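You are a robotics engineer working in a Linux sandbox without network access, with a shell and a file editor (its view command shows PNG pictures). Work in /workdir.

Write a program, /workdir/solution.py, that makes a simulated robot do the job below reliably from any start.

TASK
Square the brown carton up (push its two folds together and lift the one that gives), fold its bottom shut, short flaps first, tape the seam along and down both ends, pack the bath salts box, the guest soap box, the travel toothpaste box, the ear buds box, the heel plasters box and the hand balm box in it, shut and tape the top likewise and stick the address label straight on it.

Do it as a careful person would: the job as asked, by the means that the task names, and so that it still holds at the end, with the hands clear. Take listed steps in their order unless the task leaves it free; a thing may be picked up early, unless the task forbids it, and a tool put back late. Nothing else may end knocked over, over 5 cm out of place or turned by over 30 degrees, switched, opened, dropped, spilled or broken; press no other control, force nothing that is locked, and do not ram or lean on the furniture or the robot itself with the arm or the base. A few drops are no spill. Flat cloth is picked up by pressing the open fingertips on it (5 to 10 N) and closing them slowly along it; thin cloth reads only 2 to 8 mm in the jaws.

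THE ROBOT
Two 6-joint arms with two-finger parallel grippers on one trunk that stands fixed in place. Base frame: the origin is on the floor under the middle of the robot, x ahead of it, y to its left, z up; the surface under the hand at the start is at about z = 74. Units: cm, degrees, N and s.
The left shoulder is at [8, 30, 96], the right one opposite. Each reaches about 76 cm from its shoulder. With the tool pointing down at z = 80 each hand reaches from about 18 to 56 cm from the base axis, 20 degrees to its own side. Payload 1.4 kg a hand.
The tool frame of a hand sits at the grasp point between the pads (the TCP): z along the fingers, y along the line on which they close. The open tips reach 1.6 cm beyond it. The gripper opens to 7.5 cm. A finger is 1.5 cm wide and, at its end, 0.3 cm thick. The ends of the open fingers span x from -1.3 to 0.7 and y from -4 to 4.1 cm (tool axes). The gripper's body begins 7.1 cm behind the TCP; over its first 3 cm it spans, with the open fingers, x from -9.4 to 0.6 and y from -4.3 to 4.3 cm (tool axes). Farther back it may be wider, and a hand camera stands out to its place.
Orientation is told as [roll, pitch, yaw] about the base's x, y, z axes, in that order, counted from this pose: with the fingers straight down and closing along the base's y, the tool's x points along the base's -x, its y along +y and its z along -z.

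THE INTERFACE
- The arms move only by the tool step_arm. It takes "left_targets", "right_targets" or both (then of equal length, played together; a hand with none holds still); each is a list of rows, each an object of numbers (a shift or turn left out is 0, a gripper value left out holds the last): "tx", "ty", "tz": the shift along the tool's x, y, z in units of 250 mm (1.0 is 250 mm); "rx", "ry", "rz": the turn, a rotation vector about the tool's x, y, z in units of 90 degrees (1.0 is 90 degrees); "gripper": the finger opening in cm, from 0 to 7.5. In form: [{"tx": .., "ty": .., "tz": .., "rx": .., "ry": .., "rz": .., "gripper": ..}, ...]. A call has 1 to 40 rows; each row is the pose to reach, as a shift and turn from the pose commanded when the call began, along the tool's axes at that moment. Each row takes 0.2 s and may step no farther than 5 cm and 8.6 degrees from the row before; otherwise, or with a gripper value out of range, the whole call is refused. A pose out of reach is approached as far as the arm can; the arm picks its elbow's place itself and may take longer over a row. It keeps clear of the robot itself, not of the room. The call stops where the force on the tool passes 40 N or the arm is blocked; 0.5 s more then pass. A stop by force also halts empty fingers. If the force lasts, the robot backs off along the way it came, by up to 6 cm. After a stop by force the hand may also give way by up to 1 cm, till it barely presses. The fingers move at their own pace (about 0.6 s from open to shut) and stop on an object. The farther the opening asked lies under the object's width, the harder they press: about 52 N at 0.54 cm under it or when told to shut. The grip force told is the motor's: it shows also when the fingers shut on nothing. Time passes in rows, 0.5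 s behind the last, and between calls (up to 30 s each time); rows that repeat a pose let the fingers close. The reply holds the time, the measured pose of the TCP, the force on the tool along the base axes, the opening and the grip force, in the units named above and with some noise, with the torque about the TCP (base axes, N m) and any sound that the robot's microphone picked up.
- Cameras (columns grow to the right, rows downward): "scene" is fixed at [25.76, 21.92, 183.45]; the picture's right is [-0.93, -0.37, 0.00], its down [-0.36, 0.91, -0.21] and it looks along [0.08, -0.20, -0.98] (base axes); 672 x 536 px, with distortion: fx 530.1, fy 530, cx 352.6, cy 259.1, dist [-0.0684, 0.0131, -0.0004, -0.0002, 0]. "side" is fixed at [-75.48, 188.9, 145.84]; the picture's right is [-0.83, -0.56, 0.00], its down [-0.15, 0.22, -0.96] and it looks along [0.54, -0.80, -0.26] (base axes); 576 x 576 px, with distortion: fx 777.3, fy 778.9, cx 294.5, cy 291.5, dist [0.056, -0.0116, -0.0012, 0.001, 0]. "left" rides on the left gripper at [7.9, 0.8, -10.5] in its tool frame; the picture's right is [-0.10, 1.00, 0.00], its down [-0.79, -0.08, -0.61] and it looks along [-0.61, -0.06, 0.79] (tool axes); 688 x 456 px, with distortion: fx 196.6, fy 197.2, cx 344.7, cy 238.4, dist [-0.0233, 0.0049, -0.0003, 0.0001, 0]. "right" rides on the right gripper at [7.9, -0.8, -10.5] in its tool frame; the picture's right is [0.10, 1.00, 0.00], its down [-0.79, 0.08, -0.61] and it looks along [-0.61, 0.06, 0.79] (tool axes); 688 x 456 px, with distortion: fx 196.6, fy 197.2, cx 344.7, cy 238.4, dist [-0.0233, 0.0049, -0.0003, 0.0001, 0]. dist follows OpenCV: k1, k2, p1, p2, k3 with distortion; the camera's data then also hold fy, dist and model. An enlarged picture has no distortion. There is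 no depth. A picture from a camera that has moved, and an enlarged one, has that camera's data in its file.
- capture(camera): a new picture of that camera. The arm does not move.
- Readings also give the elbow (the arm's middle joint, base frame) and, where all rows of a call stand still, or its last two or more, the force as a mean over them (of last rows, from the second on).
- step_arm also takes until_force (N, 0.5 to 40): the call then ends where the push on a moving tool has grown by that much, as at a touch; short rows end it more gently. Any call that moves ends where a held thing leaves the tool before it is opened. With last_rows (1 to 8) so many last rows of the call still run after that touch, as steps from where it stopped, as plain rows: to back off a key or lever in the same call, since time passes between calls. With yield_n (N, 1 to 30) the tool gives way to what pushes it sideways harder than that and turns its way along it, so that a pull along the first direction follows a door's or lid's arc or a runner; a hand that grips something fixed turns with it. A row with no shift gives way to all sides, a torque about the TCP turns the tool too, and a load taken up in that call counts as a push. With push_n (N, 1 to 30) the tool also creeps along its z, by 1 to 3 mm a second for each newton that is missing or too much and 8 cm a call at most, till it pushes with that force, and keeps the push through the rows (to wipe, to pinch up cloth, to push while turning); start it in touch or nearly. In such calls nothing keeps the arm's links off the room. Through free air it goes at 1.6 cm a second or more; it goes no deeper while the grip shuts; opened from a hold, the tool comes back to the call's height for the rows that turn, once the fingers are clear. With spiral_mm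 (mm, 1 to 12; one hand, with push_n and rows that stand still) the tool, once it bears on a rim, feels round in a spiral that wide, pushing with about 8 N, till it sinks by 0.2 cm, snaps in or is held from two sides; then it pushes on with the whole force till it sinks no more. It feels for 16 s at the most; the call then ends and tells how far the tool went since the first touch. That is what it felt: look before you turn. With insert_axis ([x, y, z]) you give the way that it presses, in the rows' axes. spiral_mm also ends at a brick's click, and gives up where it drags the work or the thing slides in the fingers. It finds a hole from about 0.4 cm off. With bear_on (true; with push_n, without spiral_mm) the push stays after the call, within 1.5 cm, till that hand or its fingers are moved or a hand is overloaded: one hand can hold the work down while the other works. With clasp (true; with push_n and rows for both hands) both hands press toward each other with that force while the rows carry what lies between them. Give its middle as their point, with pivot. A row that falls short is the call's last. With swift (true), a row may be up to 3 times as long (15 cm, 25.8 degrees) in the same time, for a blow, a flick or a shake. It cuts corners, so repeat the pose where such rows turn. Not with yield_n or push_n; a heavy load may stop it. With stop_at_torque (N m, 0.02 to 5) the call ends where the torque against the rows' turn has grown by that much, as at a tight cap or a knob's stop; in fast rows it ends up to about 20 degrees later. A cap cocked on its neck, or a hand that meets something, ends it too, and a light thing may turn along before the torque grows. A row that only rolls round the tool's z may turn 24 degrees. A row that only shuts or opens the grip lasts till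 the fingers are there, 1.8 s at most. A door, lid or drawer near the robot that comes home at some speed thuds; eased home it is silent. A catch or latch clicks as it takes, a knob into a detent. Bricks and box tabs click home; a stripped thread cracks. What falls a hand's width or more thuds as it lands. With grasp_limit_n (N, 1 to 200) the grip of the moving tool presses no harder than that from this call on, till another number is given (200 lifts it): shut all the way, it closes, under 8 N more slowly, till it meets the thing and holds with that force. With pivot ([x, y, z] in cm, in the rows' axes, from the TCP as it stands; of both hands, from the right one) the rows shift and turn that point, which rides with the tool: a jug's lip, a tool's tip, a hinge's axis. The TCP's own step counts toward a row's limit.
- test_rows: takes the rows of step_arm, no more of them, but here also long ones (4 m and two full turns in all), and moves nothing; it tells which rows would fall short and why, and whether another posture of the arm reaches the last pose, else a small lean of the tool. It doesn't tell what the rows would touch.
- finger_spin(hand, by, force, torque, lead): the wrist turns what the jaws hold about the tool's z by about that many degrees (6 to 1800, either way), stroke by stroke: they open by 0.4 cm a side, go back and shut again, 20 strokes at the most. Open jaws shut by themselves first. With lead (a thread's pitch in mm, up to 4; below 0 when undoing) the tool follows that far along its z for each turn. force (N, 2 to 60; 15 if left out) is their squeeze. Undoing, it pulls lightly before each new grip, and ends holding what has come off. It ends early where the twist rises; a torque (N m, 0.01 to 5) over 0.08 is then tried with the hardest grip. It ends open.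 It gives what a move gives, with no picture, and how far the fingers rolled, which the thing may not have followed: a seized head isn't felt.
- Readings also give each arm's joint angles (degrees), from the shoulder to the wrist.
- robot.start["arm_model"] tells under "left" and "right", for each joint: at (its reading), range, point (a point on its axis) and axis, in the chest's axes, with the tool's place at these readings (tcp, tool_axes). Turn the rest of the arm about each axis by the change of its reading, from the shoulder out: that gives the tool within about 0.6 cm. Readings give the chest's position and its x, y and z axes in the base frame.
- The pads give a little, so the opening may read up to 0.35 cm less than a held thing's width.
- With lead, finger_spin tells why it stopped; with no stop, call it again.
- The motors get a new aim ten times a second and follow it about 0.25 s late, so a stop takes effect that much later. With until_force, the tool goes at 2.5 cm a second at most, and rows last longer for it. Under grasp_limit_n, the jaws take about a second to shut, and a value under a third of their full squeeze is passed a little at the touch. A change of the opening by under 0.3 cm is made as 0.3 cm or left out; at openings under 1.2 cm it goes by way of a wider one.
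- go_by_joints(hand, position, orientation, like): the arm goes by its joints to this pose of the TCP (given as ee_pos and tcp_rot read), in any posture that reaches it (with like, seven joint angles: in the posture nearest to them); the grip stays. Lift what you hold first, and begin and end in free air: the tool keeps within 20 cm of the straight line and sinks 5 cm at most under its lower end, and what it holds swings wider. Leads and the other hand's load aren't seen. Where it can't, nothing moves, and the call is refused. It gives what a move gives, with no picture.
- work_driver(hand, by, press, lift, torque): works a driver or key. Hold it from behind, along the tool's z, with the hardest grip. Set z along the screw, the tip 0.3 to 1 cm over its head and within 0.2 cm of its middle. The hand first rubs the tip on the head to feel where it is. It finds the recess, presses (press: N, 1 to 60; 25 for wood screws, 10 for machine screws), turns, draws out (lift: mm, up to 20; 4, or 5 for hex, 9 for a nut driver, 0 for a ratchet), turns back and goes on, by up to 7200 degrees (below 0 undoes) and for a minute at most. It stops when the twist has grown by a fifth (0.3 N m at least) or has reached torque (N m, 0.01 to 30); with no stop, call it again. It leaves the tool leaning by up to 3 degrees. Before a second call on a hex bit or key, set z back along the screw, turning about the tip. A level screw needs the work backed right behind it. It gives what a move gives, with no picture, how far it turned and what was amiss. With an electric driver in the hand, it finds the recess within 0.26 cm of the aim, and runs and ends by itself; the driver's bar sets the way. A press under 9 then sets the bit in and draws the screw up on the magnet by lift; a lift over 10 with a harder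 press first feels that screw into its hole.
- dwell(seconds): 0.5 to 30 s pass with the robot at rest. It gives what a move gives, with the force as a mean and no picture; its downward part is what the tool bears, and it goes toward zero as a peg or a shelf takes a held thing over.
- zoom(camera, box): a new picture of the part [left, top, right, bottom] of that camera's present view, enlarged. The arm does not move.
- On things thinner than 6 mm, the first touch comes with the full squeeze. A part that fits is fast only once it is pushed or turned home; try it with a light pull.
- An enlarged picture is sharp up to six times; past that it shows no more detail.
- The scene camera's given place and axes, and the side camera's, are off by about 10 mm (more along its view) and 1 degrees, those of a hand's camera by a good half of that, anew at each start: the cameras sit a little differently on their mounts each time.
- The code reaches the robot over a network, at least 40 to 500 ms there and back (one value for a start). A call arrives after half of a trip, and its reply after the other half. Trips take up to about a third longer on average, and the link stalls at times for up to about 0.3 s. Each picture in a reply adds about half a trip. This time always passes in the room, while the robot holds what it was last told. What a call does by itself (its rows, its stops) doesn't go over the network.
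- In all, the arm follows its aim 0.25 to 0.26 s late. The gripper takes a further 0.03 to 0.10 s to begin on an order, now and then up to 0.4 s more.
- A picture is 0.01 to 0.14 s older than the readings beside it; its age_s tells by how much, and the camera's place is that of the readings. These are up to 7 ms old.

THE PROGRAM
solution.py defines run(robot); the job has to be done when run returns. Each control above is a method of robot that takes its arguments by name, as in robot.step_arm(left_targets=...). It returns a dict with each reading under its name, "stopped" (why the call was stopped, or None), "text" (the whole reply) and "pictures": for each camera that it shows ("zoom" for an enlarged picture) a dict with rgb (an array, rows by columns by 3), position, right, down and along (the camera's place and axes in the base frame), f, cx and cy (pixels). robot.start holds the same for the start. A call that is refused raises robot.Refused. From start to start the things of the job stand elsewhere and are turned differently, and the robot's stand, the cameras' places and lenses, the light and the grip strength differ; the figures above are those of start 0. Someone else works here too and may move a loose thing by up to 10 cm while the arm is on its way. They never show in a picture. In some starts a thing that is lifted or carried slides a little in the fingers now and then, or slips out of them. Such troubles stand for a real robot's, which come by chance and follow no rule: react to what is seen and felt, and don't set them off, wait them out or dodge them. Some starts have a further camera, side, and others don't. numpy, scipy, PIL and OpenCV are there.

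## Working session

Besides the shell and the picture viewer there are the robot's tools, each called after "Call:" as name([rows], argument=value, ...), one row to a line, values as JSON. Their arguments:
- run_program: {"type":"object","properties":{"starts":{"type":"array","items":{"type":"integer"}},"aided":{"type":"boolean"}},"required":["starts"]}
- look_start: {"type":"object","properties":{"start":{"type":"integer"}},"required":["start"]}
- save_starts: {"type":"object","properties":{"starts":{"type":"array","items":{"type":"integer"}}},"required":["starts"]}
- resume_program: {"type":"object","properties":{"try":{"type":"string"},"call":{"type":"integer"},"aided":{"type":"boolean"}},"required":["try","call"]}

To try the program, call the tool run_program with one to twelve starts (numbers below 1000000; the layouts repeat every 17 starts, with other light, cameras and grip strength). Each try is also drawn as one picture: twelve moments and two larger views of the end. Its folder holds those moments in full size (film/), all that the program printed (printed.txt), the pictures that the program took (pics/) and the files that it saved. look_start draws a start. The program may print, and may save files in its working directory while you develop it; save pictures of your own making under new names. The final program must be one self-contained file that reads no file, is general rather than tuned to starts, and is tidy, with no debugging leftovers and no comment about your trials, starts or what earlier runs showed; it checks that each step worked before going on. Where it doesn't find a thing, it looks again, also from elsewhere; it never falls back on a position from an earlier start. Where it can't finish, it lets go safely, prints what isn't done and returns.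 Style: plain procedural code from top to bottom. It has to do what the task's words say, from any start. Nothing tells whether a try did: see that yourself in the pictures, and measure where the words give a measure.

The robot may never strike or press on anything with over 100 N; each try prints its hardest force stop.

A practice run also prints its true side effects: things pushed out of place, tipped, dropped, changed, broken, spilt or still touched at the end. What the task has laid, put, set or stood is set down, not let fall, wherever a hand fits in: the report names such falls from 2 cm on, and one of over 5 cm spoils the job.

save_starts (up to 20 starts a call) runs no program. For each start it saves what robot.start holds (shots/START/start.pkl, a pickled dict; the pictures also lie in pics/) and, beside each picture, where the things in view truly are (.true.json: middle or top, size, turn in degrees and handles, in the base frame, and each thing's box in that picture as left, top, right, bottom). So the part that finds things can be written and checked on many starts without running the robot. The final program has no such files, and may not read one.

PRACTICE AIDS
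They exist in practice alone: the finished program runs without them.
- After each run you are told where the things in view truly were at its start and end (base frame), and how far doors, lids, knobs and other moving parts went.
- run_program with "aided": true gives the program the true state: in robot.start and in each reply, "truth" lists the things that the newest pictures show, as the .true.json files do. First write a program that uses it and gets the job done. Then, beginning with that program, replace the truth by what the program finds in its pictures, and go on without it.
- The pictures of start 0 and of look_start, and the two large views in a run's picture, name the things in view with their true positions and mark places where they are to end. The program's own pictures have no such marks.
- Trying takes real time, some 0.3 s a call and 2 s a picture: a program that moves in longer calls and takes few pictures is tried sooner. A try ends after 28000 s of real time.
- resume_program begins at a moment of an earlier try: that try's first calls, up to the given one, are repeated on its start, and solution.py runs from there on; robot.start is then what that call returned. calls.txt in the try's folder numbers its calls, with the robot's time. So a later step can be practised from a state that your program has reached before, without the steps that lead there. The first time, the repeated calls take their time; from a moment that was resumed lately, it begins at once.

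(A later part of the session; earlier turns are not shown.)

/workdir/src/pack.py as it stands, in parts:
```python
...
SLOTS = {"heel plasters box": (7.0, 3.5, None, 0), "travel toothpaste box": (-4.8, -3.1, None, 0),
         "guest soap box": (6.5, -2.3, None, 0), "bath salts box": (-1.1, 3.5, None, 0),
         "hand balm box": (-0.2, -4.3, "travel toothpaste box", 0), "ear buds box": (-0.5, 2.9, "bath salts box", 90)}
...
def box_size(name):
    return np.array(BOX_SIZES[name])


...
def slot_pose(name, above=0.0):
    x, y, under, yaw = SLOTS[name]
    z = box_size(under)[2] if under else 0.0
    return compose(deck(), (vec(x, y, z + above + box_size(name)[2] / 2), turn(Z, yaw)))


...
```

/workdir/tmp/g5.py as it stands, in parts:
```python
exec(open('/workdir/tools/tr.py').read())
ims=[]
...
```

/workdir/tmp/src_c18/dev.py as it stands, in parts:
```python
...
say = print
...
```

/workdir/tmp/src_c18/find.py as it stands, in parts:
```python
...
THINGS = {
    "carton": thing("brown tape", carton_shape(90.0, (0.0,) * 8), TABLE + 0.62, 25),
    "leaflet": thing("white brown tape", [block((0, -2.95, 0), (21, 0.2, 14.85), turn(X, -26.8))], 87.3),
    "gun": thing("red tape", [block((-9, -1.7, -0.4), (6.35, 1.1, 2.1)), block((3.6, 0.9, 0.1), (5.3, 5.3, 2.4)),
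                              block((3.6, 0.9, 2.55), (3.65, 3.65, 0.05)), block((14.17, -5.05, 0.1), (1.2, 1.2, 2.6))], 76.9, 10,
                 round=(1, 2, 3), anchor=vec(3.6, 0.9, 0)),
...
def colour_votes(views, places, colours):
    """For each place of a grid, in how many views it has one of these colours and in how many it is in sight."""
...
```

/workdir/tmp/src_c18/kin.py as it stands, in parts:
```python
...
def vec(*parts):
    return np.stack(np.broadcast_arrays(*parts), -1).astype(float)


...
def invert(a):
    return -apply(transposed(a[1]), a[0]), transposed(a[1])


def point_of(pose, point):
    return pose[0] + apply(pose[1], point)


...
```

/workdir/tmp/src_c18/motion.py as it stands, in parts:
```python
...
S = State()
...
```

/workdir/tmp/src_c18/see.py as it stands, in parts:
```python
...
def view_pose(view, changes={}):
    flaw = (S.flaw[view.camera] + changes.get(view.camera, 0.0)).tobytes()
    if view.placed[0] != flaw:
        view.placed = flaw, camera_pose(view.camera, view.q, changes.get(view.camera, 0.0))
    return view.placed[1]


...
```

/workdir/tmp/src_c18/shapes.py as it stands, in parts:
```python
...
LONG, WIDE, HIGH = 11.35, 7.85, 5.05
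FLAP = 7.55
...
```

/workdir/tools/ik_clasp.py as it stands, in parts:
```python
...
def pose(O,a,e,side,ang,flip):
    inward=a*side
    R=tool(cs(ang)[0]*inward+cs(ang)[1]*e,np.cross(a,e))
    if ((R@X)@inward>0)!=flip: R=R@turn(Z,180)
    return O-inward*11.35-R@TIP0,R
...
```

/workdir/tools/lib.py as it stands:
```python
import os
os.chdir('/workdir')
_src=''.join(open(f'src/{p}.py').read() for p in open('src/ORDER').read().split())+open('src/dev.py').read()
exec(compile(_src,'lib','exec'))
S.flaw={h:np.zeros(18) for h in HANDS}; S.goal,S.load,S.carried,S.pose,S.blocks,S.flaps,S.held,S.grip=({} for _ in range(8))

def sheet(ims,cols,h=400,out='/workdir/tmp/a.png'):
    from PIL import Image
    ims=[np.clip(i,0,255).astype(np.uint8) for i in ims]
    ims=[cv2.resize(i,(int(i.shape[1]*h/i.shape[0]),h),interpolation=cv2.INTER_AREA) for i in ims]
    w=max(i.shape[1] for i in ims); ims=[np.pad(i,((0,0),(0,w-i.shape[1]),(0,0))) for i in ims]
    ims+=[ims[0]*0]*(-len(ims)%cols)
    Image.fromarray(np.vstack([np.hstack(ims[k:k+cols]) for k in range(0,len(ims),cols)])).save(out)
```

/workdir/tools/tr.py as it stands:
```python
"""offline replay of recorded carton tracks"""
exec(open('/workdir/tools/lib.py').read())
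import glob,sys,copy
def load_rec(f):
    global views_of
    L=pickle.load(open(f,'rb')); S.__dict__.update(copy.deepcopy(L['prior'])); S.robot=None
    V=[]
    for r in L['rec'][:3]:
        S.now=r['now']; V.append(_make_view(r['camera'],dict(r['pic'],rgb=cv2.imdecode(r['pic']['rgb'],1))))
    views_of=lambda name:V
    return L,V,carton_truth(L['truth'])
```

```bash
cd /workdir; for s in 51 55 61 36 46 69 71 73 75 77; do echo "== $s"; grep -E "drag|slid| 40 th| 36 th|pushed|Trouble|TRACK" runs/120_start$s/log.txt | awk '/drag|slid/{f=1} f' | sed -E 's/\(array.*//; s/ [a-z]{1,2}[tb]=?[-0-9.]+//g' | cut -c1-130; done 2>&1 | head -120
```

```text
== 51
125 drag left 1.9 (hd 0 lean 0 q [ 39.   2. -30.])
126 drag right 2.1 (hd 0 lean 0 q [68. -1. 35.])
130 TRACK true [43.7 -1.9 74.6] hd -59 up [ 0. -1.  0.] th 2  | prior (-0.0,0.0,0.2) hd -0.2 sh 1  | seen (0.0,-0.1,0.0) hd -0.1 s
137 TRACK true [47.3 -7.1 74.6] hd -93 up [-0. -1. -0.] th 2  | prior (0.2,-0.4,0.0) hd 3.2 sh 0  | seen (0.0,-0.0,0.2) hd -0.2 sh
137 dragged th=2.0  [47.7, 0.4, 74.2] -93.0 0 
146 TRACK true [47.3 -7.1 74.6] hd -93 up [-0. -1. -0.] th 2  | prior (0.0,-0.0,0.2) hd -0.2 sh 1  | seen (0.1,-0.0,0.1) hd -0.0 s
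148 slid th=2.0  [47.8, 2.3, 74.2] -92.0 0
155 36 th=2.0  [47.3, 2.5, 75.8] -95.0 8
156 40 th=2.0  [47.3, 2.5, 76.0] -95.0 10
164 TRACK true [47.2 -5.4 74.6] hd -94 up [ 0. -1. -0.] th 2  | prior (0.3,0.0,1.3) hd 0.4 sh 10  | seen (0.0,-0.0,0.2) hd -0.2 sh
173 TRACK true [47.2 -5.4 74.6] hd -94 up [-0. -1. -0.] th 2  | prior (0.0,-0.0,0.2) hd -0.2 sh 2  | seen (0.1,-0.0,0.0) hd -0.0 s
175 slid th=2.0  [47.6, 3.9, 74.2] -93.0 0
182 36 th=2.0  [47.1, 4.1, 75.7] -96.0 8
183 40 th=2.0  [47.1, 4.1, 76.0] -96.0 9
191 TRACK true [46.9 -3.6 74.6] hd -94 up [-0. -1.  0.] th 2  | prior (0.5,0.0,1.3) hd 0.6 sh 10  | seen (0.0,-0.0,0.2) hd -0.2 sh
212 drag left 1.9 (hd 0 lean 0 q [ 60.   1. -23.])
213 drag right 2.6 (hd 0 lean 0 q [55. -1. 19.])
217 TRACK true [46.9 -3.6 74.6] hd -94 up [ 0. -1.  0.] th 2  | prior (0.0,-0.0,0.2) hd -0.3 sh 2  | seen (0.0,-0.0,0.0) hd -0.1 s
224 TRACK true [47.5 -7.2 74.6] hd -90 up [-0. -1.  0.] th 2  | prior (0.0,-0.2,0.0) hd -0.4 sh 0  | seen (0.0,-0.0,0.2) hd -0.1 s
224 dragged th=2.0  [47.4, 0.3, 74.2] -90.0 0 
233 TRACK true [47.4 -7.2 74.6] hd -90 up [-0. -1.  0.] th 2  | prior (0.0,-0.0,0.2) hd -0.2 sh 1  | seen (0.1,-0.0,0.0) hd 0.0 sh
235 slid th=2.0  [47.4, 2.3, 74.2] -89.0 0
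242 36 th=29.5  [47.2, 2.3, 74.2] -90.0 0
243 40 th=32.5  [47.2, 2.3, 74.2] -90.0 0
251 TRACK true [47.3 -5.3 75.8] hd -90 up [-0. -1.  0.] th 11  | prior (0.2,-0.2,0.2) hd 0.5 sh 1  | seen (-0.0,-0.0,0.2) hd 0.0 s
260 TRACK true [47.3 -5.3 75.8] hd -90 up [-0. -1.  0.] th 11  | prior (0.0,-0.0,0.1) hd -0.1 sh 1  | seen (0.0,-0.0,0.0) hd -0.0 
262 slid th=9.4  [47.3, 4.1, 74.2] -89.0 0
264 pushed th=135.0 [47.1, -5.5, 75.2] -89.0 5
272 TRACK true [47.7 -4.7 81.8] hd -89 up [-0. -1.  0.] th 86  | prior (-0.4,1.5,0.0) hd -1.3 sh 2  | seen (0.0,-0.1,-0.0) hd -0.3
== 55
166 drag left 1.9 (hd 0 lean 0 q [ 46.  -1. -35.])
167 drag right 2.4 (hd 0 lean 0 q [67. -1. 57.])
171 TRACK true [45.1 -6.4 74.6] hd -63 up [-0. -1.  0.] th 2  | prior (-0.0,-0.0,0.1) hd -0.2 sh 1  | seen (0.0,0.1,0.1) hd -0.1 s
178 TRACK true [47.  -7.5 74.6] hd -90 up [ 0. -1. -0.] th 2  | prior (0.5,0.0,0.1) hd -0.2 sh 0  | seen (0.0,0.0,0.2) hd -0.1 sh 
178 dragged th=2.0  [46.9, 0.0, 74.2] -90.0 0 
187 TRACK true [47.  -7.5 74.6] hd -90 up [-0. -1. -0.] th 2  | prior (0.0,-0.0,0.2) hd -0.1 sh 1  | seen (0.1,0.0,0.0) hd -0.1 sh
189 slid th=2.0  [47.7, 2.0, 74.2] -91.0 0
196 36 th=28.7  [47.4, 2.0, 74.2] -92.0 0
197 40 th=28.9  [47.4, 2.0, 74.2] -92.0 0
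205 TRACK true [47.3 -5.5 75.5] hd -92 up [ 0. -1. -0.] th 9  | prior (-0.3,-0.2,0.4) hd 1.7 sh 3  | seen (0.0,-0.0,0.2) hd -0.0 s
231 TRACK true [47.3 -5.5 75.5] hd -92 up [-0. -1.  0.] th 9  | prior (0.0,-0.0,0.2) hd -0.0 sh 1  | seen (0.1,0.1,0.1) hd -0.1 sh
233 slid th=7.5  [47.6, 4.1, 74.2] -92.0 0
235 pushed th=134.2 [46.9, -5.6, 74.9] -92.0 4
243 TRACK true [47.2 -5.1 81.8] hd -90 up [-0. -1.  0.] th 86  | prior (0.3,1.9,0.0) hd -1.5 sh 2  | seen (0.0,-0.1,-0.0) hd 0.3 s
== 61
143 drag left 2.0 (hd 0 lean 0 q [29.  1. 19.])
145 drag right 2.9 (hd 0 lean 0 q [44. -0. 20.])
149 TRACK true [34.2 -7.3 74.6] hd -58 up [-0. -1.  0.] th 2  | prior (-0.1,-0.1,0.4) hd -0.2 sh 3  | seen (0.1,-0.1,0.1) hd -0.0 
157 TRACK true [46.4 -8.2 74.6] hd -88 up [-0. -1. -0.] th 2  | prior (1.1,-0.3,0.1) hd -1.6 sh 1  | seen (-0.1,-0.1,0.3) hd -0.2 
157 dragged th=2.0  [46.2, -0.7, 74.2] -88.0 0 
166 TRACK true [46.4 -8.2 74.6] hd -88 up [-0. -1.  0.] th 2  | prior (-0.1,-0.1,0.3) hd -0.2 sh 3  | seen (-0.1,-0.1,0.0) hd -0.1
168 slid th=2.0  [46.1, 1.5, 74.2] -87.0 0
175 36 th=28.3  [45.9, 1.4, 74.2] -89.0 0
176 40 th=28.5  [45.8, 1.4, 74.2] -89.0 0
184 TRACK true [46.1 -6.3 75.4] hd -89 up [ 0. -1. -0.] th 8  | prior (0.1,-0.3,0.5) hd 0.1 sh 4  | seen (-0.1,-0.1,0.3) hd -0.1 s
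193 TRACK true [46.1 -6.3 75.4] hd -89 up [ 0. -1. -0.] th 8  | prior (-0.1,-0.1,0.3) hd -0.1 sh 3  | seen (-0.1,-0.1,0.0) hd -0.0
195 slid th=7.2  [46.0, 3.1, 74.2] -88.0 0
197 pushed th=135.0 [46.1, -4.9, 75.4] -89.0 6
205 TRACK true [46.8 -4.3 81.8] hd -88 up [-0. -1.  0.] th 85  | prior (-0.8,1.0,0.0) hd -1.0 sh 3  | seen (0.0,-0.1,-0.0) hd -0.3
== 36
247 drag left 2.0 (hd 0 lean 0 q [65.  0. 91.])
249 drag right 2.7 (hd 0 lean 0 q [53. -1.  3.])
253 TRACK true [ 48.  -16.5  74.6] hd -81 up [-0. -1. -0.] th 2  | prior (-0.2,-0.1,0.2) hd -0.4 sh 2  | seen (0.0,-0.2,0.1) hd -0
261 TRACK true [ 47.7 -11.1  74.6] hd -90 up [ 0. -1. -0.] th 2  | prior (-0.2,0.6,0.1) hd -0.5 sh 1  | seen (-0.1,-0.1,0.2) hd -0
261 dragged th=2.0  [47.6, -3.6, 74.2] -90.0 0 
270 TRACK true [ 47.7 -11.1  74.6] hd -89 up [-0. -1. -0.] th 2  | prior (-0.1,-0.1,0.2) hd -0.2 sh 1  | seen (-0.1,-0.1,0.1) hd -
272 slid th=2.0  [47.9, -2.1, 74.2] -90.0 0
279 36 th=29.5  [47.8, -2.1, 74.2] -91.0 0
280 40 th=29.9  [47.8, -2.1, 74.2] -91.0 0
288 TRACK true [47.8 -9.5 75.5] hd -91 up [ 0. -1.  0.] th 9  | prior (-0.3,0.1,0.4) hd 0.9 sh 3  | seen (-0.2,-0.0,0.2) hd -0.1 s
297 TRACK true [47.8 -9.5 75.5] hd -90 up [-0. -1.  0.] th 9  | prior (-0.2,-0.1,0.2) hd -0.2 sh 2  | seen (-0.1,-0.1,0.1) hd -0.2
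299 slid th=7.4  [48.0, 0.0, 74.2] -90.0 0
300 pushed th=135.0 [47.6, -5.4, 75.1] -92.0 5
308 TRACK true [48.1 -5.1 81.8] hd -91 up [-0. -1.  0.] th 86  | prior (-0.3,1.8,0.0) hd 0.2 sh 2  | seen (-0.2,-0.2,-0.0) hd -0.2
== 46
160 drag left 1.8 (hd 0 lean 0 q [ 64.   1. -16.])
161 drag right 2.3 (hd 0 lean 0 q [59. -0. 19.])
165 TRACK true [47.9 -0.2 74.6] hd -91 up [-0. -1. -0.] th 2  | prior (0.0,0.1,0.0) hd 0.3 sh 0  | seen (-0.0,0.1,0.0) hd 0.0 sh 0
172 TRACK true [47.7 -6.6 74.6] hd -92 up [-0. -1. -0.] th 2  | prior (-0.2,-0.9,0.0) hd 1.7 sh 0  | seen (0.1,0.2,0.0) hd 0.2 sh 
172 dragged th=2.0  [47.9, 0.9, 74.2] -92.0 0 
181 TRACK true [47.7 -6.6 74.6] hd -92 up [-0. -1. -0.] th 2  | prior (0.1,0.2,0.0) hd 0.2 sh 0  | seen (0.0,0.1,0.0) hd 0.1 sh 0 
183 slid th=2.0  [47.9, 2.8, 74.2] -91.0 0
190 36 th=28.7  [47.7, 2.7, 74.2] -92.0 0
191 40 th=28.8  [47.7, 2.7, 74.2] -93.0 0
199 TRACK true [47.5 -5.  75.5] hd -92 up [ 0. -1.  0.] th 9  | prior (0.3,0.3,0.4) hd 0.4 sh 3  | seen (0.0,0.2,0.0) hd 0.4 sh 0 
208 TRACK true [47.5 -5.  75.5] hd -92 up [-0. -1.  0.] th 9  | prior (0.0,0.1,0.0) hd 0.3 sh 0  | seen (0.0,0.1,0.0) hd 0.1 sh 0 
210 slid th=6.6  [48.0, 2.7, 74.2] -92.0 0
211 pushed th=131.5 [47.2, -5.2, 74.9] -92.0 4
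219 TRACK true [47.8 -4.9 81.8] hd -91 up [-0. -1. -0.] th 85  | prior (-0.3,1.6,0.0) hd 0.7 sh 3  | seen (-0.0,0.1,-0.0) hd 0.1 s
== 69
144 drag left 1.9 (hd 0 lean 0 q [ 58.  -0. -20.])
145 drag right 2.5 (hd 0 lean 0 q [59. -1. 21.])
149 TRACK true [49.2 -0.4 74.6] hd -86 up [-0. -1.  0.] th 2  | prior (0.1,-0.2,0.1) hd -0.1 sh 1  | seen (0.2,-0.1,0.0) hd -0.1 s
156 TRACK true [47.6 -6.5 74.6] hd -91 up [-0. -1.  0.] th 2  | prior (-0.1,-1.0,0.0) hd 0.6 sh 0  | seen (0.1,-0.2,0.1) hd 0.1 sh
156 dragged th=2.0  [47.7, 1.0, 74.2] -91.0 0 
165 TRACK true [47.6 -6.5 74.6] hd -91 up [-0. -1.  0.] th 2  | prior (0.1,-0.2,0.1) hd 0.1 sh 1  | seen (0.3,-0.2,0.0) hd -0.1 sh
167 slid th=2.0  [47.7, 2.9, 74.2] -90.0 0
174 36 th=2.0  [47.0, 3.0, 75.8] -94.0 8
175 40 th=2.0  [47.1, 3.1, 76.1] -93.0 10
183 TRACK true [47.2 -4.8 74.6] hd -91 up [ 0. -1. -0.] th 2  | prior (0.6,-0.1,1.3) hd 0.7 sh 10  | seen (0.1,-0.2,0.1) hd 0.1 sh
192 TRACK true [47.3 -4.8 74.6] hd -91 up [-0. -1. -0.] th 2  | prior (0.1,-0.2,0.1) hd 0.1 sh 1  | seen (0.2,-0.2,0.0) hd -0.1 sh
194 slid th=2.0  [47.8, 2.8, 74.2] -91.0 0
201 36 th=2.0  [47.0, 2.7, 75.7] -95.0 8
202 40 th=2.0  [47.1, 2.7, 75.9] -95.0 9
210 TRACK true [47.4 -5.2 74.6] hd -92 up [-0. -1.  0.] th 2  | prior (0.1,-0.5,1.3) hd 1.8 sh 10  | seen (0.1,-0.2,0.1) hd 0.1 sh
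219 TRACK true [47.4 -5.2 74.6] hd -92 up [-0. -1.  0.] th 2  | prior (0.1,-0.2,0.1) hd 0.1 sh 1  | seen (0.3,-0.2,-0.0) hd -0.1 s
221 slid th=2.0  [47.6, 4.0, 74.2] -91.0 0
228 36 th=30.5  [47.5, 4.0, 74.2] -92.0 0
229 40 th=32.8  [47.5, 4.0, 74.2] -92.0 0
237 TRACK true [47.2 -3.5 75.8] hd -92 up [ 0. -1.  0.] th 11  | prior (0.5,-0.2,0.1) hd 0.5 sh 1  | seen (0.1,-0.2,0.1) hd 0.1 sh
246 TRACK true [47.2 -3.5 75.8] hd -92 up [-0. -1.  0.] th 11  | prior (0.1,-0.2,0.1) hd 0.1 sh 1  | seen (0.3,-0.2,0.0) hd -0.2 s
248 slid th=8.4  [47.6, 2.7, 74.2] -93.0 0
250 pushed th=130.0 [47.2, -4.8, 74.9] -92.0 4
258 TRACK true [47.6 -4.3 81.8] hd -90 up [-0. -1.  0.] th 85  | prior (-0.1,1.1,0.0) hd 0.5 sh 3  | seen (0.1,-0.3,-0.0) hd 0.2 s
== 71
124 drag left 1.9 (hd 0 lean 0 q [ 53.   0. -33.])
125 drag right 2.5 (hd 0 lean 0 q [49. -1.  8.])
129 TRACK true [44.1 -6.4 74.6] hd -86 up [-0. -1. -0.] th 2  | prior (0.0,0.1,0.2) hd -0.1 sh 1  | seen (0.1,0.2,0.0) hd -0.1 sh 
136 TRACK true [47.  -7.4 74.6] hd -90 up [ 0. -1. -0.] th 2  | prior (0.5,-0.1,0.0) hd 0.3 sh 0  | seen (-0.0,0.1,0.2) hd 0.0 sh 
```

```bash
cd /workdir && for s in 51 55 61 36 46 69 71 73 75 77; do echo "== $s $(grep -E ' 40 th' runs/120_start$s/log.txt | awk '{printf "%s ", $3}') | $(grep -E 'Trouble' runs/120_start$s/log.txt | cut -c1-200| tr '\n' ';')"; done; grep -B8 -A3 "Trouble" runs/120_start55/log.txt | cut -c1-260; sed -n 120,130p runs/120_start55/calls.txt | cut -c1-200
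```

```text
== 51 th=2.0 th=2.0 th=32.5  | 
== 55 th=28.9  | 127 TROUBLE Trouble('a move was stopped') @ clear_table:2800 > move_aside:2700 > shift_box:2590 > take_box:2508 > lift:704 > move:322 > play:348  th=2.0  [41.7, 0.3, 74.2] -63.0 0;Trouble: a move was stopped;
== 61 th=28.5  | 
== 36 th=29.9  | 64 TROUBLE Trouble('found no travel toothpaste box') @ survey:1276 > require:191  th=None  [49.2, -9.2, 74.2] -91.0 0;Trouble: found no travel toothpaste box;
== 46 th=28.8  | 
== 69 th=2.0 th=2.0 th=32.8  | 
== 71 th=2.0 th=30.6  | 
== 73 th=28.5  | 
== 75 th=2.0 th=32.6  | 
== 77 th=2.0 th=32.8  | 95 TROUBLE Trouble('the hand balm box has moved') @ clear_table:2800 > move_aside:2700 > shift_box:2590 > take_box:2498 > seen_from:1393 > stayed:1375 > require:191  th=2.0  [40.7, -9.2, 74.2] -97.0 0;Trouble: the hand balm box has moved;
108 gap 3.3 3.4 [0.1 0.1 0.1]
116 SEEN trave 0.2,0.1,0 moved 0.6
119 SEEN ear b 0.1,-0.3,0 moved 0.2
120 aside ear buds box 12 6
120 shift ear buds box right [4.  1.5] (hd 16 lean 24 q [ 47.  -7. -13.]) (hd -11 lean 24 q [34. -0.  1.]) [ 56.  -40.   75.9]
124 seen from right 79.6 [-0.5  1.   0.3] 0.8
126 gap 4.7 4.8 [-0.1 -0.   0.1]
  [call 127 step_arm: stopped in row 5 (right hand): the held thing left the tool; the comma F [0.1, -0.1, 0.1] [-3.6, 0.4, 0.8]]
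127 TROUBLE Trouble('a move was stopped') @ clear_table:2800 > move_aside:2700 > shift_box:2590 > take_box:2508 > lift:704 > move:322 > play:348  th=2.0  [41.7, 0.3, 74.2] -63.0 0
Trouble: a move was stopped
136 TRACK true [45.1 -6.4 74.6] hd -63 up [-0. -1.  0.] th 2  | prior (0.1,-0.0,-0.0) hd -0.1 sh 0  | seen (-0.0,-0.0,0.1) hd -0.2 sh 1  0.88
144 SEEN ear b 0.1,-0.4,-1 moved 0.0
145 aside ear buds box 12 6
120 316.3 s capture
121 319.1 s step_arm
122 325.0 s step_arm
123 326.2 s step_arm
124 326.5 s zoom
125 328.9 s step_arm
126 333.1 s step_arm
127 335.7 s step_arm
128 337.5 s dwell
129 339.3 s step_arm
130 340.3 s step_arm
```

```bash
cd /workdir && sed -n 1,418p src/find.py
```

```text
# ---------------------------------------------------------------- finding things and calibrating

def thing(colours, parts, height, width=5.0, round=(), solid=None, anchor=np.zeros(3)):
    """Its colours and parts, the height of its frame, the width and middle of its patch of colour, and the blocks to keep clear of."""
    return SimpleNamespace(colours=colours, parts=parts, height=height, width=width, round=round, solid=solid or parts, anchor=anchor)


def box_thing(size, colours):
    return thing(colours, [block((0, 0, 0), np.array(size) / 2)], TABLE + size[2] / 2)


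BOX_SIZES = {"heel plasters box": (7.5, 5.0, 2.4), "travel toothpaste box": (11.5, 3.4, 2.8), "guest soap box": (8.2, 5.2, 3.0),
             "bath salts box": (8.8, 5.2, 4.0), "hand balm box": (5.6, 4.8, 4.0), "ear buds box": (7.8, 4.8, 3.8)}
BOX_COLOURS = ("red pink", "white green", "purple", "white pink", "yellow", "blue pink")
LABEL = block((0, 0, 0), (3.8, 5.7, 0.02))
THINGS = {
    "carton": thing("brown tape", carton_shape(90.0, (0.0,) * 8), TABLE + 0.62, 25),
    "leaflet": thing("white brown tape", [block((0, -2.95, 0), (21, 0.2, 14.85), turn(X, -26.8))], 87.3),
    "gun": thing("red tape", [block((-9, -1.7, -0.4), (6.35, 1.1, 2.1)), block((3.6, 0.9, 0.1), (5.3, 5.3, 2.4)),
                              block((3.6, 0.9, 2.55), (3.65, 3.65, 0.05)), block((14.17, -5.05, 0.1), (1.2, 1.2, 2.6))], 76.9, 10,
                 round=(1, 2, 3), anchor=vec(3.6, 0.9, 0)),
    "label": thing("white", [LABEL], 81.5, 8, solid=[LABEL, block((0, 2.6, -3.8), (6, 5.9, 3.7))]),
    **{name: box_thing(size, colours) for (name, size), colours in zip(BOX_SIZES.items(), BOX_COLOURS)}}
ON_TABLE = np.array([1.0, 1, 0, 0, 0, 4])
FLAW_SPREAD = {"scene": np.array([0.7, 0.7, 2.0, 0.8, 0.8, 0.8]),
               **{hand: np.array([0.4, 0.4, 0.5, 2.2, 1.5, 3.5, 0.4, 0.4, 1.1, 0.4, 0.4, 0.4, 0.2, 0.25, 0.3, 0.2, 0.4, 0]) for hand in HANDS}}
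UNKNOWN = [block((70, 0, 78), (52, 80, 4.5)), block((75, 0, 90), (15, 60, 14))]
# Postures of the left arm from which its camera sees the table; the right arm takes their mirror images.
SURVEY = np.array([(35, 6, 152, -50, 70, 86), (8, 28, 120, 75, 65, -99), (25, 30, 102, 76, 56, 54), (-45, 44, 74, 77, -19, 73),
                   (-44, 57, 47, 69, -23, 108), (-51, 54, 37, 75, -34, -91), (-64, 14, 158, -75, -27, -99), (-66, -1, 158, -40, -76, 47)], float)


def note(name, pose):
    if name == "carton":
        note_carton(pose)
    else:
        S.pose[name], S.blocks[name] = pose[:2], blocks_at(pose, THINGS[name].solid)


def forget(name):
    if name in S.pose:
        S.former[name] = S.pose.pop(name)
    for key in CARTON_PARTS if name == "carton" else [name]:
        S.blocks.pop(key, None)


def surroundings(name, by=3.0):
    """Points round a thing, that far out."""
    return (corners_of(name)[:, None] + by * vec(*grid((-1, 1), (-1, 1), (-0.3, 0.3)))).reshape(-1, 3)


def without_others(view, name):
    """A view with all known things but one left out."""
    taken = sum((silhouette(view, known, corners_of(known))[0] for known in THINGS if known in S.pose and known != name), np.uint8(~view.free))
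    return SimpleNamespace(**{**vars(view), "free": view.free & (cv2.dilate(taken, np.ones((2, 2))) == 0)})


def colour_votes(views, places, colours):
    """For each place of a grid, in how many views it has one of these colours and in how many it is in sight."""
    votes = 0
    for view in views:
        pixels, depth = project(view.coarse, view_pose(view), places)
        layers = np.dstack([share_of(view, colours) * view.free, view.free])
        votes = votes + cv2.remap(layers, pixels.astype(np.float32), None, cv2.INTER_LINEAR) * (depth > 5)[..., None]
    return votes


def patches(views, name):
    """Places where the views have a patch of a thing's colours."""
    places = vec(*np.meshgrid(np.arange(10, 92), np.arange(-72, 72)), THINGS[name].height)
    votes = colour_votes(views, places, THINGS[name].colours)
    near, wide = (cv2.GaussianBlur(votes[..., 0] / (votes[..., 1] + 0.2), (0, 0), k * THINGS[name].width) for k in (0.35, 1.0))
    peaks = (near - wide == cv2.dilate(near - wide, np.ones((5, 5)))) & (near - wide > 0.04)
    return places[peaks][np.argsort((wide - near)[peaks])[:6]]


def quality_of(views, name):
    quality, in_sight = likeness(views, name)
    return quality @ in_sight / (in_sight.sum() + 0.05)


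def rough_poses(name, views, axes, places):
    """The few poses at which a thing's outline best covers its colours."""
    tries, poses = [], []
    for place, R in itertools.product(patches(views, name) if places is None else places, axes):
        S.pose[name] = place - R @ THINGS[name].anchor, R
        tries.append((outline_score(views, [name]), S.pose[name]))
    for _, S.pose[name] in sorted(tries, key=lambda one: -one[0])[:4]:
        climb(lambda changes: outline_score(views, [name], changes), name, 2 * ON_TABLE)
        poses.append(S.pose[name])
    return poses


def find(name, views, axes=turn(Z, np.arange(0, 180, 30.0)), places=None):
    """Search views for a thing that is turned about one of these ways; gives how well it fits, or 0."""
    whole, views, results = views, [without_others(view, name) for view in views], [(0, None)]
    starts, overhead = rough_poses(name, views, axes, places), [view for view in views if view.camera == "scene"]
    if len(overhead) < len(views):
        starts += rough_poses(name, overhead, axes, places)[:2]
    if name in S.former:
        starts += [(S.former[name][0], turn(Z, by) @ S.former[name][1]) for by in ((0, 90) if name in BOX_SIZES else (0,))]
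    for S.pose[name] in starts:
        if max(quality_of(views, name), quality_of(overhead, name)) > 0.2:
            edges = snap_to_edges(whole, [name], {name: 3 * ON_TABLE}, (1.5, 1.2, 0.8, 0.5, 0.35, 0.35))[name]
            fit = quality_of(views, name) + 2 * edges
            results.append((fit * (fit > 1.3), S.pose[name]))
    fit, pose = max(results, key=lambda one: one[0])
    S.pose.pop(name, None)
    if fit:
        note(name, pose)
    if fit and (name != "gun" or handle_found(whole)):
        return fit
    forget(name)
    return 0


def flat_axes(heading):
    """The carton's axes when it lies on its front wall with its bottom to the robot."""
    along = toward(heading)
    return axes_of(along, -Z, np.cross(along, -Z))


HINTS = {"carton": [flat_axes(np.arange(-135, -44, 15.0))], "label": [turn(Z, np.arange(-150, -29, 30.0))],
         "leaflet": [turn(Z, vec(-90)), vec(*grid(np.arange(66, 100, 6), np.arange(-30, 31, 10), 87.3))],
         "gun": [turn(Z, np.arange(0, 360, 20.0))]}


RESTING = np.concatenate([turn(Z, np.arange(0, 360, 20.0)) @ R
                          for R in (np.eye(3), turn(X, 180), turn(X, 90), turn(X, -90), turn(Y, 90))])


def find_all(views):
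    """Search views for all things that are not known yet; of the two white boxes, the one that fits better comes first."""
    white = {name: 0 for name in BOX_SIZES if "white" in THINGS[name].colours and name not in S.pose}
    for name in THINGS:
        if name not in S.pose and name not in white:
            find(name, views, *HINTS.get(name, ()))
    for name in white:
        white[name] = find(name, views)
        forget(name)
    for name in sorted(white, key=white.get, reverse=True):
        find(name, views)


def found():
    return [name for name in THINGS if name in S.pose]


def match_arm(hand, views):
    """Find roughly how far an arm's joints are off, from the colours in its camera's views."""
    def score(changes):
        return outline_score([view for view in views if view.camera == hand], found(), changes)

    S.flaw[hand] = np.zeros(18)
    wrists = np.pad(vec(*grid((-6, -3, 0, 3, 6), (-3, 0, 3), (-8, -4, 0, 4, 8))), ((0, 0), (3, 12)))
    accept({hand: max(wrists, key=lambda change: score({hand: change}))})
    climb(score, hand, np.r_[2, 2, 2, 3, 3, 3, np.zeros(12)], 2)


def calibrate(scene_views, hand_views):
    """Fit the flaws of arms and cameras and the places of all things to the views; gives how well each fits."""
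    def fit_all(*reaches):
        return snap_to_edges(views, found(), {**FLAW_SPREAD, **{name: 3 * ON_TABLE for name in found()}}, reaches)

    views, shares = scene_views + hand_views, {}
    find_all(scene_views)
    require(len(found()) > 2, "the things on the table are not to be made out")
    for k in range(3):
        unmatched = [hand for hand in HANDS if shares.get(hand, 0) < 0.75]
        for hand in unmatched:
            match_arm(hand, views)
        if unmatched:
            shares = fit_all(2.0, 1.6, 1.2, 0.8, 0.5)
        for name in THINGS:
            if shares.get(name, 0) < (0.55 if k else 0.7) or k == 0 and name in ("gun", "hand balm box"):
                forget(name)
        find_all(views)
        shares = fit_all(1.2, 1.0, 0.8, 0.6, 0.5, 0.35, 0.35)
        dbg(' '.join(f'{k[:2]}{x*100:.0f}' for k, x in shares.items()))
        if all(shares.get(name, 0) > 0.55 for name in THINGS) and all(shares[hand] > 0.75 for hand in HANDS):
            break
    return shares


def survey_poses(hand):
    return [posture(hand, q) for q in SURVEY]


def survey():
    """Look at the table from above and from both hands, to find the things and the flaws of arms and cameras."""
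    for name in THINGS:
        forget(name)
    S.blocks["unknown"] = UNKNOWN
    fingers(left=0, right=0)
    park(*sorted(HANDS, key=lambda hand: -abs(where(hand)[0][1])))
    scene_views, hand_views = shoot("scene"), []
    for hand in HANDS:
        for pose in survey_poses(hand):
            go(hand, pose)
            rest()
            hand_views += shoot(hand)
        park(hand)
    del S.blocks["unknown"]
    shares = calibrate(scene_views, hand_views)
    require(len(found()) == len(THINGS), "found no " + ", ".join(name for name in THINGS if name not in S.pose))
    require(min(shares[hand] for hand in HANDS) > 0.6, "the cameras' pictures do not agree")
    S.near_edge, S.seen = min(corners_of(name)[:, 0].min() for name in THINGS), carton_state()


def views_of(name):
    """Enlarged views of a thing from all the cameras that face it."""
    return [view for camera in S.wide for view in shoot(camera, surroundings(name))]


def viewpoint(hand, points, normal):
    """A pose from which a hand's camera sees points of a surface as squarely as it can, past its own fingers."""
    rng, mount, middle = np.random.default_rng(0), true_mount(hand), points.mean(0)
    eyes = middle + rng.uniform(14, 30, (6000, 1)) * unit(normal + 0.5 * Z + rng.normal(0, 0.5, (6000, 3)))
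    R = ORIENTATIONS[rng.integers(len(ORIENTATIONS), size=6000)]
    poses = eyes - R @ mount[0], R
    sight = unit(((points[:, None] - eyes)[..., None, :] @ R @ mount[1])[..., 0, :])
    past = (sight[..., 2] > 0.7) & ((sight[..., 1] < -0.15) | (abs(sight[..., 0]) > 0.4))
    poses, facing = pick(poses, past.all(0)), unit(eyes - middle)[past.all(0)] @ normal
    margins = margin(hand, poses, riding(hand), room(), arm_now(other(hand)))
    return pick(poses, np.argmax(np.minimum(margins, 3) + facing))


def handle_votes(views):
    """In how many views the gun's handle is red where it is taken to be, and in how many that place is in sight."""
    places = point_of(S.pose["gun"], vec(np.linspace(-14, -5, 10)[None], -1.7, 1.2))
    return colour_votes(views, places, "red").mean((0, 1))


def handle_found(views):
    """The round roll fits any turn of the gun, so turn the gun about it to where the handle is seen."""
    before, anchor = S.pose["gun"], THINGS["gun"].anchor
    alone, tries = [without_others(view, "gun") for view in views], []
    for R in turn(Z, np.arange(0, 360, 3.0)):
        S.pose["gun"] = point_of(before, anchor) - R @ anchor, R
        red, in_sight = handle_votes(alone)
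        tries.append((red / (in_sight + 0.5), S.pose["gun"]))
    share, pose = max(tries, key=lambda one: one[0])
    S.pose["gun"] = pose if angle_between(pose[1], before[1]) > 15 else before
    snap_to_edges(views, ["gun"], {"gun": 2 * ON_TABLE})
    return share > 0.09


def search(name):
    """Find a thing that is not where it was: from here, with the arms out of the way, and then from elsewhere."""
    forget(name)
    views = [view for camera in S.wide for view in shoot(camera)]
    for hand, pose in [(hand, PARK[hand]) for hand in HANDS] + [pair for poses in zip(*map(survey_poses, HANDS)) for pair in zip(HANDS, poses)]:
        if find(name, views, *HINTS.get(name, ())):
            return
        if margin(hand, pose, riding(hand), room(), arm_now(other(hand))) > 1:
            go(hand, pose)
            views += shoot(hand) + (shoot("scene") if pose is PARK[hand] else [])
    forget(name)
    raise Trouble(f"the {name} is nowhere to be seen")


def note_box(name, size, pose):
    BOX_SIZES[name], THINGS[name] = size, box_thing(size, THINGS[name].colours)
    wireframe.cache_clear()
    note(name, (pose[0] * (1, 1, 0) + THINGS[name].height * Z, pose[1]))


def fits_on_some_face(name, views):
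    """Try a box on each of its faces, as it may have tumbled."""
    size, pose = BOX_SIZES[name], S.pose[name]
    fits = [(0.72, size, pose)]
    for k, yaw in itertools.product(range(3), (0, 90)):
        note_box(name, (*sorted(np.delete(size, k), reverse=True), size[k]), (pose[0], pose[1] @ turn(Z, yaw)))
        fit = snap_to_edges(views, [name], {name: 2 * ON_TABLE}, (1.5, 1.2, 0.8, 0.5, 0.35, 0.35))[name]
        fits.append((fit + 0.1 * (k == 2), BOX_SIZES[name], S.pose[name]))
    fit, *best = max(fits, key=lambda one: one[0])
    note_box(name, *best)
    dbg('faces', name, np.array([f[0] for f in fits[1:]]) * 10, np.array(BOX_SIZES[name]))
    return fit > 0.72


def still_there(name):
    views = views_of(name)
    fit = snap_to_edges(views, [name], {name: ON_TABLE})[name]
    if name in BOX_SIZES and fit < 0.68 and fits_on_some_face(name, views):
        return True
    return fit > 0.55 and (name != "gun" or handle_votes([without_others(view, name) for view in views]) @ (2, -1) > -0.2)


def relocate(name):
    """Look anew at a thing that lies on the table; gives the shift and turn by which it was found off."""
    before = S.pose.get(name) or S.former[name]
    if name == "carton":
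        track()
    elif name not in S.pose or not still_there(name):
        search(name)
    return compose(S.pose[name], invert(before))


def stayed(name):
    """Look at a thing that a hand has come near to; gives the small move of it that was seen."""
    before, goals = S.pose[name], {hand: aimed(hand) for hand in HANDS}
    moved_by = relocate(name)
    require(norm(S.pose[name][0] - before[0]) < 1.2 and angle_between(S.pose[name][1], before[1]) < 8, f"the {name} has moved")
    for hand, goal in goals.items():
        if norm(aimed(hand)[0] - goal[0]) > 0.5:
            go(hand, goal)
    return moved_by


def seen_from(hand, name):
    """The move that takes a thing to where the hand over it sees it, which also makes up for that arm's errors."""
    before, spread = S.pose[name], np.array([1.0, 1.0, 0.4, 0, 0, 4])
    views = shoot(hand, surroundings(name))
    if views:
        climb(lambda changes: outline_score(views, [name], changes), name, spread)
        fit, seen = snap_to_edges(views, [name], {name: spread})[name], S.pose[name]
        note(name, before)
        dbg('seen from', hand, fit * 100, seen[0] - before[0], angle_between(seen[1], before[1]))
        if fit > 0.6 and norm(seen[0] - before[0]) < 2.4 and angle_between(seen[1], before[1]) < 8:
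            return compose(seen, invert(before))
    return stayed(name)


def swing_flap(views, flap):
    """Set a flap to the angle at which the views show its edges best."""
    others, now = others_than("carton"), S.flaps.get(flap, 0.0)
    own = wireframe("carton")[1][0] == 3 + CARTON_PARTS.index(flap)

    def support(angle):
        change = np.r_[np.zeros(7), [(angle - now) * (one == flap) for one in FLAPS]]
        profiles = [edge_profiles(view, "carton", {"carton": change}, 0.4, others) for view in views]
        contrast = np.concatenate([contrast[own[k], 4:-4].max(1) for k, _, contrast, _, _ in profiles])
        return (contrast / (contrast + 0.08) - 0.45).sum() - abs(angle - now) / 25

    S.flaps[flap] = max(np.r_[now, np.arange(-10.0, 101, 4)], key=support)


def fit_carton(flaps):
    """How well the carton fits new views of it, and its state."""
    views = views_of("carton")
    climb(lambda changes: outline_score(views, ["carton"], changes), "carton", np.r_[1.5 * ON_TABLE, 6.0])
    snap_to_edges(views, ["carton"], {"carton": np.r_[2 * ON_TABLE, 8.0, np.zeros(8)]}, (1.2, 0.8, 0.5))
    for flap in flaps:
        swing_flap(views, flap)
    spread = np.r_[2 * ON_TABLE, 8.0, [5.0 * (flap in flaps) for flap in FLAPS]]
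    return snap_to_edges(views, ["carton"], {"carton": spread}, (0.5, 0.35, 0.35))["carton"], carton_state()


def find_carton(views, state):
    """Search views for the carton, folded as in this state, on any of its sides; the less it is turned, the likelier."""
    R, results = state[0][1], [(0, state)]
    turned = RESTING[np.argsort(angle_between(RESTING, R))]
    for axes in np.split(turned, (6, 24, 45, 68)) if state[1] > 55 else [flat_axes(np.arange(-180, 0, 15.0))]:
        suppose(state)
        fit = find("carton", views, axes)
        if fit:
            results.append((fit - angle_between(S.pose["carton"][1], R) / 400, carton_state()))
    fit, best = max(results, key=lambda one: one[0])
    suppose(best)
    return fit


def track(*flaps):
    """Look anew at the carton: its place, its shear and the angles of these flaps.

    If it is not as expected, search for it and look again, with the arms ever farther out of the way."""
    expected, fits = carton_state(), []
    for retreat, hands in ((park, ()), (stand_by, HANDS), (park, HANDS)):
        retreat(*hands)
        fits.append(fit_carton(flaps))
        if fits[-1][0] < 0.6:
            views = [view for camera in S.wide for view in shoot(camera)]
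            fits += [fit_carton(flaps) for state in (expected, S.seen) if find_carton(views, state)]
        fit, state = max(fits, key=lambda one: one[0])
        suppose(state if fit > 0.45 else expected)
        if fit > 0.55:
            break
    require(fit > 0.45, "the carton is not to be made out")
    S.seen = state
    return fit


def take_up(hand, name, grip, balls):
    forget(name)
    S.held[hand], S.grip[hand], S.carried[hand] = name, grip, moved(balls, invert(grip))


def empty_hand(hand):
    for table in (S.grip, S.carried, S.load):
        table.pop(hand, None)
    return S.held.pop(hand)


def let_go(hand, pose, opening):
    """Open the fingers from the thing that they have set down at this pose."""
    note(empty_hand(hand), pose)
    fingers(**{hand: opening}, grasp_limit_n=200)


def look_in_hand(hand, sway=4.0):
    """Measure how a thing sits in the hand that holds it, where it may have turned by about so many degrees."""
    name, before = S.held[hand], S.grip[hand]
    require(gap(hand) > 1.2, f"the {name} has slipped out")
    S.pose[name] = compose(where(hand), invert(before))
    views, spread = views_of(name), np.repeat((0.6, sway), 3)
    fit = snap_to_edges(views, [name], {name: spread})[name]
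    if fit < 0.6:
        climb(lambda changes: outline_score(views, [name], changes), name, 2 * spread)
        fit = snap_to_edges(views, [name], {name: spread})[name]
    dbg('in hand fit', 100 * fit)
    if fit > 0.5:
        S.grip[hand] = compose(invert(S.pose[name]), where(hand))
        S.carried[hand] = moved(moved(S.carried[hand], before), invert(S.grip[hand]))
    del S.pose[name]
    S.blocks.pop(name, None)
```

```bash
cd /workdir && sed -n '/^def record/,/^def run_steps/p;/^def keep/,/^def record/p;/^def dump/,/^def track/p' src/dev.py; sed -n '/^def likeness/,/^def /p;/^def silhouette/,/^def /p;/^def shoot/,/^def /p;/^def share_of/,/^def /p' src/see.py; ls runs/117_start56/rec*packed* 
```

```text
def dump(name, **more):
    pickle.dump(dict(rec=REC[:], truth=dict(S.robot.union), **more), open(f'rec_{S.robot.n:04d}_{name}.pkl', 'wb')); REC.clear()


_track, _relocate, _look_in_hand = track, relocate, look_in_hand


def track(*flaps, **k):
def keep(name, views):
    for v in views: Image.fromarray(np.clip(v.rgb - 8, 0, 255).astype(np.uint8)).save(f's_{S.robot.n:04d}_{name}.png')


def record(tag, name):
def record(tag, name):
    S.robot.union = {}; REC.clear(); views_of(name); dump(tag, prior=state_copy(), thing=name)


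def run_steps(until=None):
def shoot(camera, around=None):
    """A list with the camera's view, enlarged round some points if these are given; empty if they lie outside it."""
    if around is None:
        return [make_view(camera, S.robot.capture(camera=camera)["pictures"][camera])]
    q = None if camera == "scene" else inverse(camera, *read_pose(camera))
    pixels, depth = project(lens_of(S.wide[camera]), camera_pose(camera, q), around)
    size = np.array(S.wide[camera]["rgb"].shape[1::-1])
    middle, half = (pixels.min(0) + pixels.max(0)) / 2, np.maximum(np.ptp(pixels, axis=0) / 2, size / 12)
    low, high = np.clip([middle - half, middle + half], 0, size).astype(int)
    if (high - low).min() < 30 or depth.max() < 5:
        return []
    return [make_view(camera, S.robot.zoom(camera=camera, box=[*map(int, low), *map(int, high)])["pictures"]["zoom"])]


def share_of(view, colours):
def share_of(view, colours):
    """For each coarse pixel, how sure it is to have one of these colours."""
    if colours not in view.shares:
        view.shares[colours] = view.colours @ np.array([entry[0] in colours for entry in PALETTE], np.float32)
    return view.shares[colours]


# ---------------------------------------------------------------- fitting things to pictures
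# A thing is a list of parts, each a block or the cylinder within one. A change of a thing holds a shift and a turn
# in the room's axes, and for the carton also changes of its shear and of its eight flaps; a camera's adds to its flaw.

FLAPS = tuple((face, end) for end in ENDS for face in SHORT_FACES + LONG_FACES)


@functools.lru_cache(64)
def carton_shape(shear, angles):
def silhouette(view, name, corners, changes={}):
    """A coarse mask of a thing, its area with what lies outside the view, and its pixels to a cm."""
    (pixels, depth), part = project(view.coarse, view_pose(view, changes), corners), wireframe(name)[0][0]
    mask, pixels = np.zeros(view.free.shape, np.uint8), (pixels * 8).astype(np.int32)
    for k in range(part[-1] + 1) if depth.max() > 3 else ():
        cv2.fillConvexPoly(mask, cv2.convexHull(pixels[part == k]), 1, shift=3)
    return mask, cv2.contourArea(cv2.convexHull(pixels)) / 64, view.coarse[0, 0] / depth.mean()


def likeness(views, name, changes={}):
def likeness(views, name, changes={}):
    """For each view, how well a thing's colours fill its outline and end there, and how much of the outline is in sight."""
    corners, results = corners_of(name, changes), []
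    for view in views:
        mask, whole, scale = silhouette(view, name, corners, changes)
        width = 2 * max(1, round(min(1.5 * scale, 8))) + 1
        share = share_of(view, THINGS[name].colours)
        inside, ring = share[(mask > 0) & view.free], share[(cv2.dilate(mask, np.ones((width, width), np.uint8)) > mask) & view.free]
        in_sight = min(1.0, len(inside) / (whole + 1)) * min(1.0, whole / 150)
        results.append((inside.mean() - ring.mean(), in_sight) if len(inside) and len(ring) else (0, 0))
    return np.array(results).T


def outline_score(views, names, changes={}):
runs/117_start56/rec_0581_packed.pkl
runs/117_start56/rec_0617_packed.pkl
runs/117_start56/rec_0653_packed.pkl
runs/117_start56/rec_0692_packed.pkl
runs/117_start56/rec_0715_packed.pkl
runs/117_start56/rec_0737_packed.pkl
```

```bash
cd /workdir && export OMP_NUM_THREADS=1 && cat > tmp/pk.py <<'EOF'
exec(open('/workdir/tools/tr.py').read())
def share(view,name,pose):
    top=point_of(pose, vec(*np.meshgrid(np.linspace(-.8,.8,9),np.linspace(-.8,.8,9)),1)*box_size(name)/2)
    eye=view_pose(view)[0]
    rim=S.pose['carton'][0][2]+HIGH+FLAP
    at=point_of(invert(S.pose['carton']), top+(eye-top)*((rim-top[...,2:])/(eye[2]-top[...,2:])))
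    free=(abs(at[...,:2])<(LONG-1,WIDE-1)).all(-1)
    v=colour_votes([view],top,THINGS[name].colours)
    return (v[...,0]*free).sum()/((v[...,1]*free).sum()+1e-3),(v[...,1]*free).mean()
for run in sorted(glob.glob('runs/117_*')):
    fs=sorted(glob.glob(run+'/rec*packed.pkl')); out=[]
    names=list(SLOTS)
    for k,f in enumerate(fs):
        try: L,V,T=load_rec(f)
        except Exception as e: out.append('err'); continue
        v=[x for x in V if x.camera=='scene'][0]; name=L['thing']
        s='%s %.2f/%.1f'%(name[:4],*share(v,name,slot_pose(name)))
        nx=names.index(name)+1
        if nx<6: s+=' (neg %.2f)'%share(v,names[nx],slot_pose(names[nx]))[0]
        out.append(s)
    say(run[-2:],' '.join(out))
EOF
python3 tmp/pk.py
```

```text
35 heel 0.95/1.0 (neg 0.00) trav 0.73/0.4 (neg 0.00) gues 0.75/1.0 (neg 0.05) bath 0.63/1.0 (neg 0.00) hand 0.83/1.0 (neg 0.11) ear  0.84/1.0
36 heel 0.97/1.0 (neg 0.00) trav 0.58/0.7 (neg 0.00) gues 0.82/1.0 (neg 0.07) bath 0.69/1.0 (neg 0.00) hand 0.84/1.0 (neg 0.13) ear  0.89/1.0
45 heel 0.94/1.0 (neg 0.00) trav 0.57/0.6 (neg 0.00) gues 0.79/1.0 (neg 0.04) bath 0.75/1.0 (neg 0.00) hand 0.72/1.0 (neg 0.10) ear  0.86/1.0
46 heel 0.96/1.0 (neg 0.00) trav 0.53/0.9 (neg 0.00) gues 0.90/1.0 (neg 0.00) bath 0.75/1.0 (neg 0.00) hand 0.80/0.7 (neg 0.07) ear  0.83/1.0
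50 heel 0.97/1.0 (neg 0.00) trav 0.68/0.4 (neg 0.00) gues 0.87/0.8 (neg 0.04) bath 0.70/1.0 (neg 0.00) hand 0.74/0.6 (neg 0.08) ear  0.75/1.0
51 
54 heel 0.93/1.0 (neg 0.00) trav 0.55/0.4 (neg 0.00) gues 0.85/1.0 (neg 0.03) bath 0.77/0.9 (neg 0.00) hand 0.78/1.0 (neg 0.06) ear  0.74/1.0
55 
56 heel 0.97/1.0 (neg 0.00) trav 0.57/1.0 (neg 0.00) gues 0.80/1.0 (neg 0.00) bath 0.76/1.0 (neg 0.00) hand 0.82/1.0 (neg 0.06) ear  0.84/1.0
58 heel 0.96/1.0 (neg 0.00) trav 0.63/0.6 (neg 0.00) gues 0.73/1.0 (neg 0.01) bath 0.82/1.0 (neg 0.00) hand 0.82/0.9 (neg 0.09) ear  0.85/1.0
61 heel 0.96/1.0 (neg 0.00) trav 0.40/0.8 (neg 0.00) gues 0.89/1.0 (neg 0.04) bath 0.78/1.0 (neg 0.00) hand 0.97/0.9 (neg 0.06) ear  0.84/1.0
65 heel 0.91/1.0 (neg 0.00) trav 0.59/0.4 (neg 0.00) gues 0.78/1.0 (neg 0.02) bath 0.53/1.0 (neg 0.00) hand 0.83/1.0 (neg 0.11) ear  0.74/1.0
```

```bash
cd /workdir && grep -A1 -h "left the tool" runs/1[01]*/log.txt runs/09*/log.txt runs/12*/log.txt 2>/dev/null | grep TROUBLE | sed -E 's/:[0-9]+//g; s/^[0-9]+ TROUBLE //; s/ th=.*//' | sed 's/Trouble(.a move was stopped.) @//' | sort | uniq -c | sort -rn | head -30; grep -h "slid \[" runs/1[01]*/log.txt | head; grep -h INHAND runs/11[0-9]*/log.txt | awk '{print $NF}' | sort -n | tail -8 | tr '\n' ' '
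```

```text
      4  tape_seam > go > move > play 
      3  pack_box > put_in_slot > go > move > play 
      3  clear_table > move_aside > shift_box > take_box > lift > move > play 
      2  pack_box > take_box > lift > move > play 
      2  clear_table > move_aside > shift_box > set_box_down > go > move > play 
      1  pack_box > shift_box > set_box_down > go > move > play 
      1  pack_box > put_in_slot > move > play 
805 slid [-0.6  0.1  0.6] 19.0 -0.2
618 slid [-0.4 -0.   0.8] 18.4 -0.1
771 slid [0.2 0.2 0.4] 7.6 -0.4
692 slid [ 0.4  0.1 -0.6] 1.1 -0.3
681 slid [-0.2 -0.  -1.2] 2.3 0.3
629 slid [ 0.2  0.1 -0.7] 0.4 1.5
616 slid [-0.6 -0.1  0.6] 21.1 -0.7
731 slid [ 0.3  0.2 -0. ] 9.6 -0.9
759 slid [ 0.5 -0.1  0.1] 9.0 0.3
606 slid [-0.5  0.   0.2] 10.9 -0.5
7.6 8.9 9.0 9.6 10.9 18.4 21.1 22.7 
```

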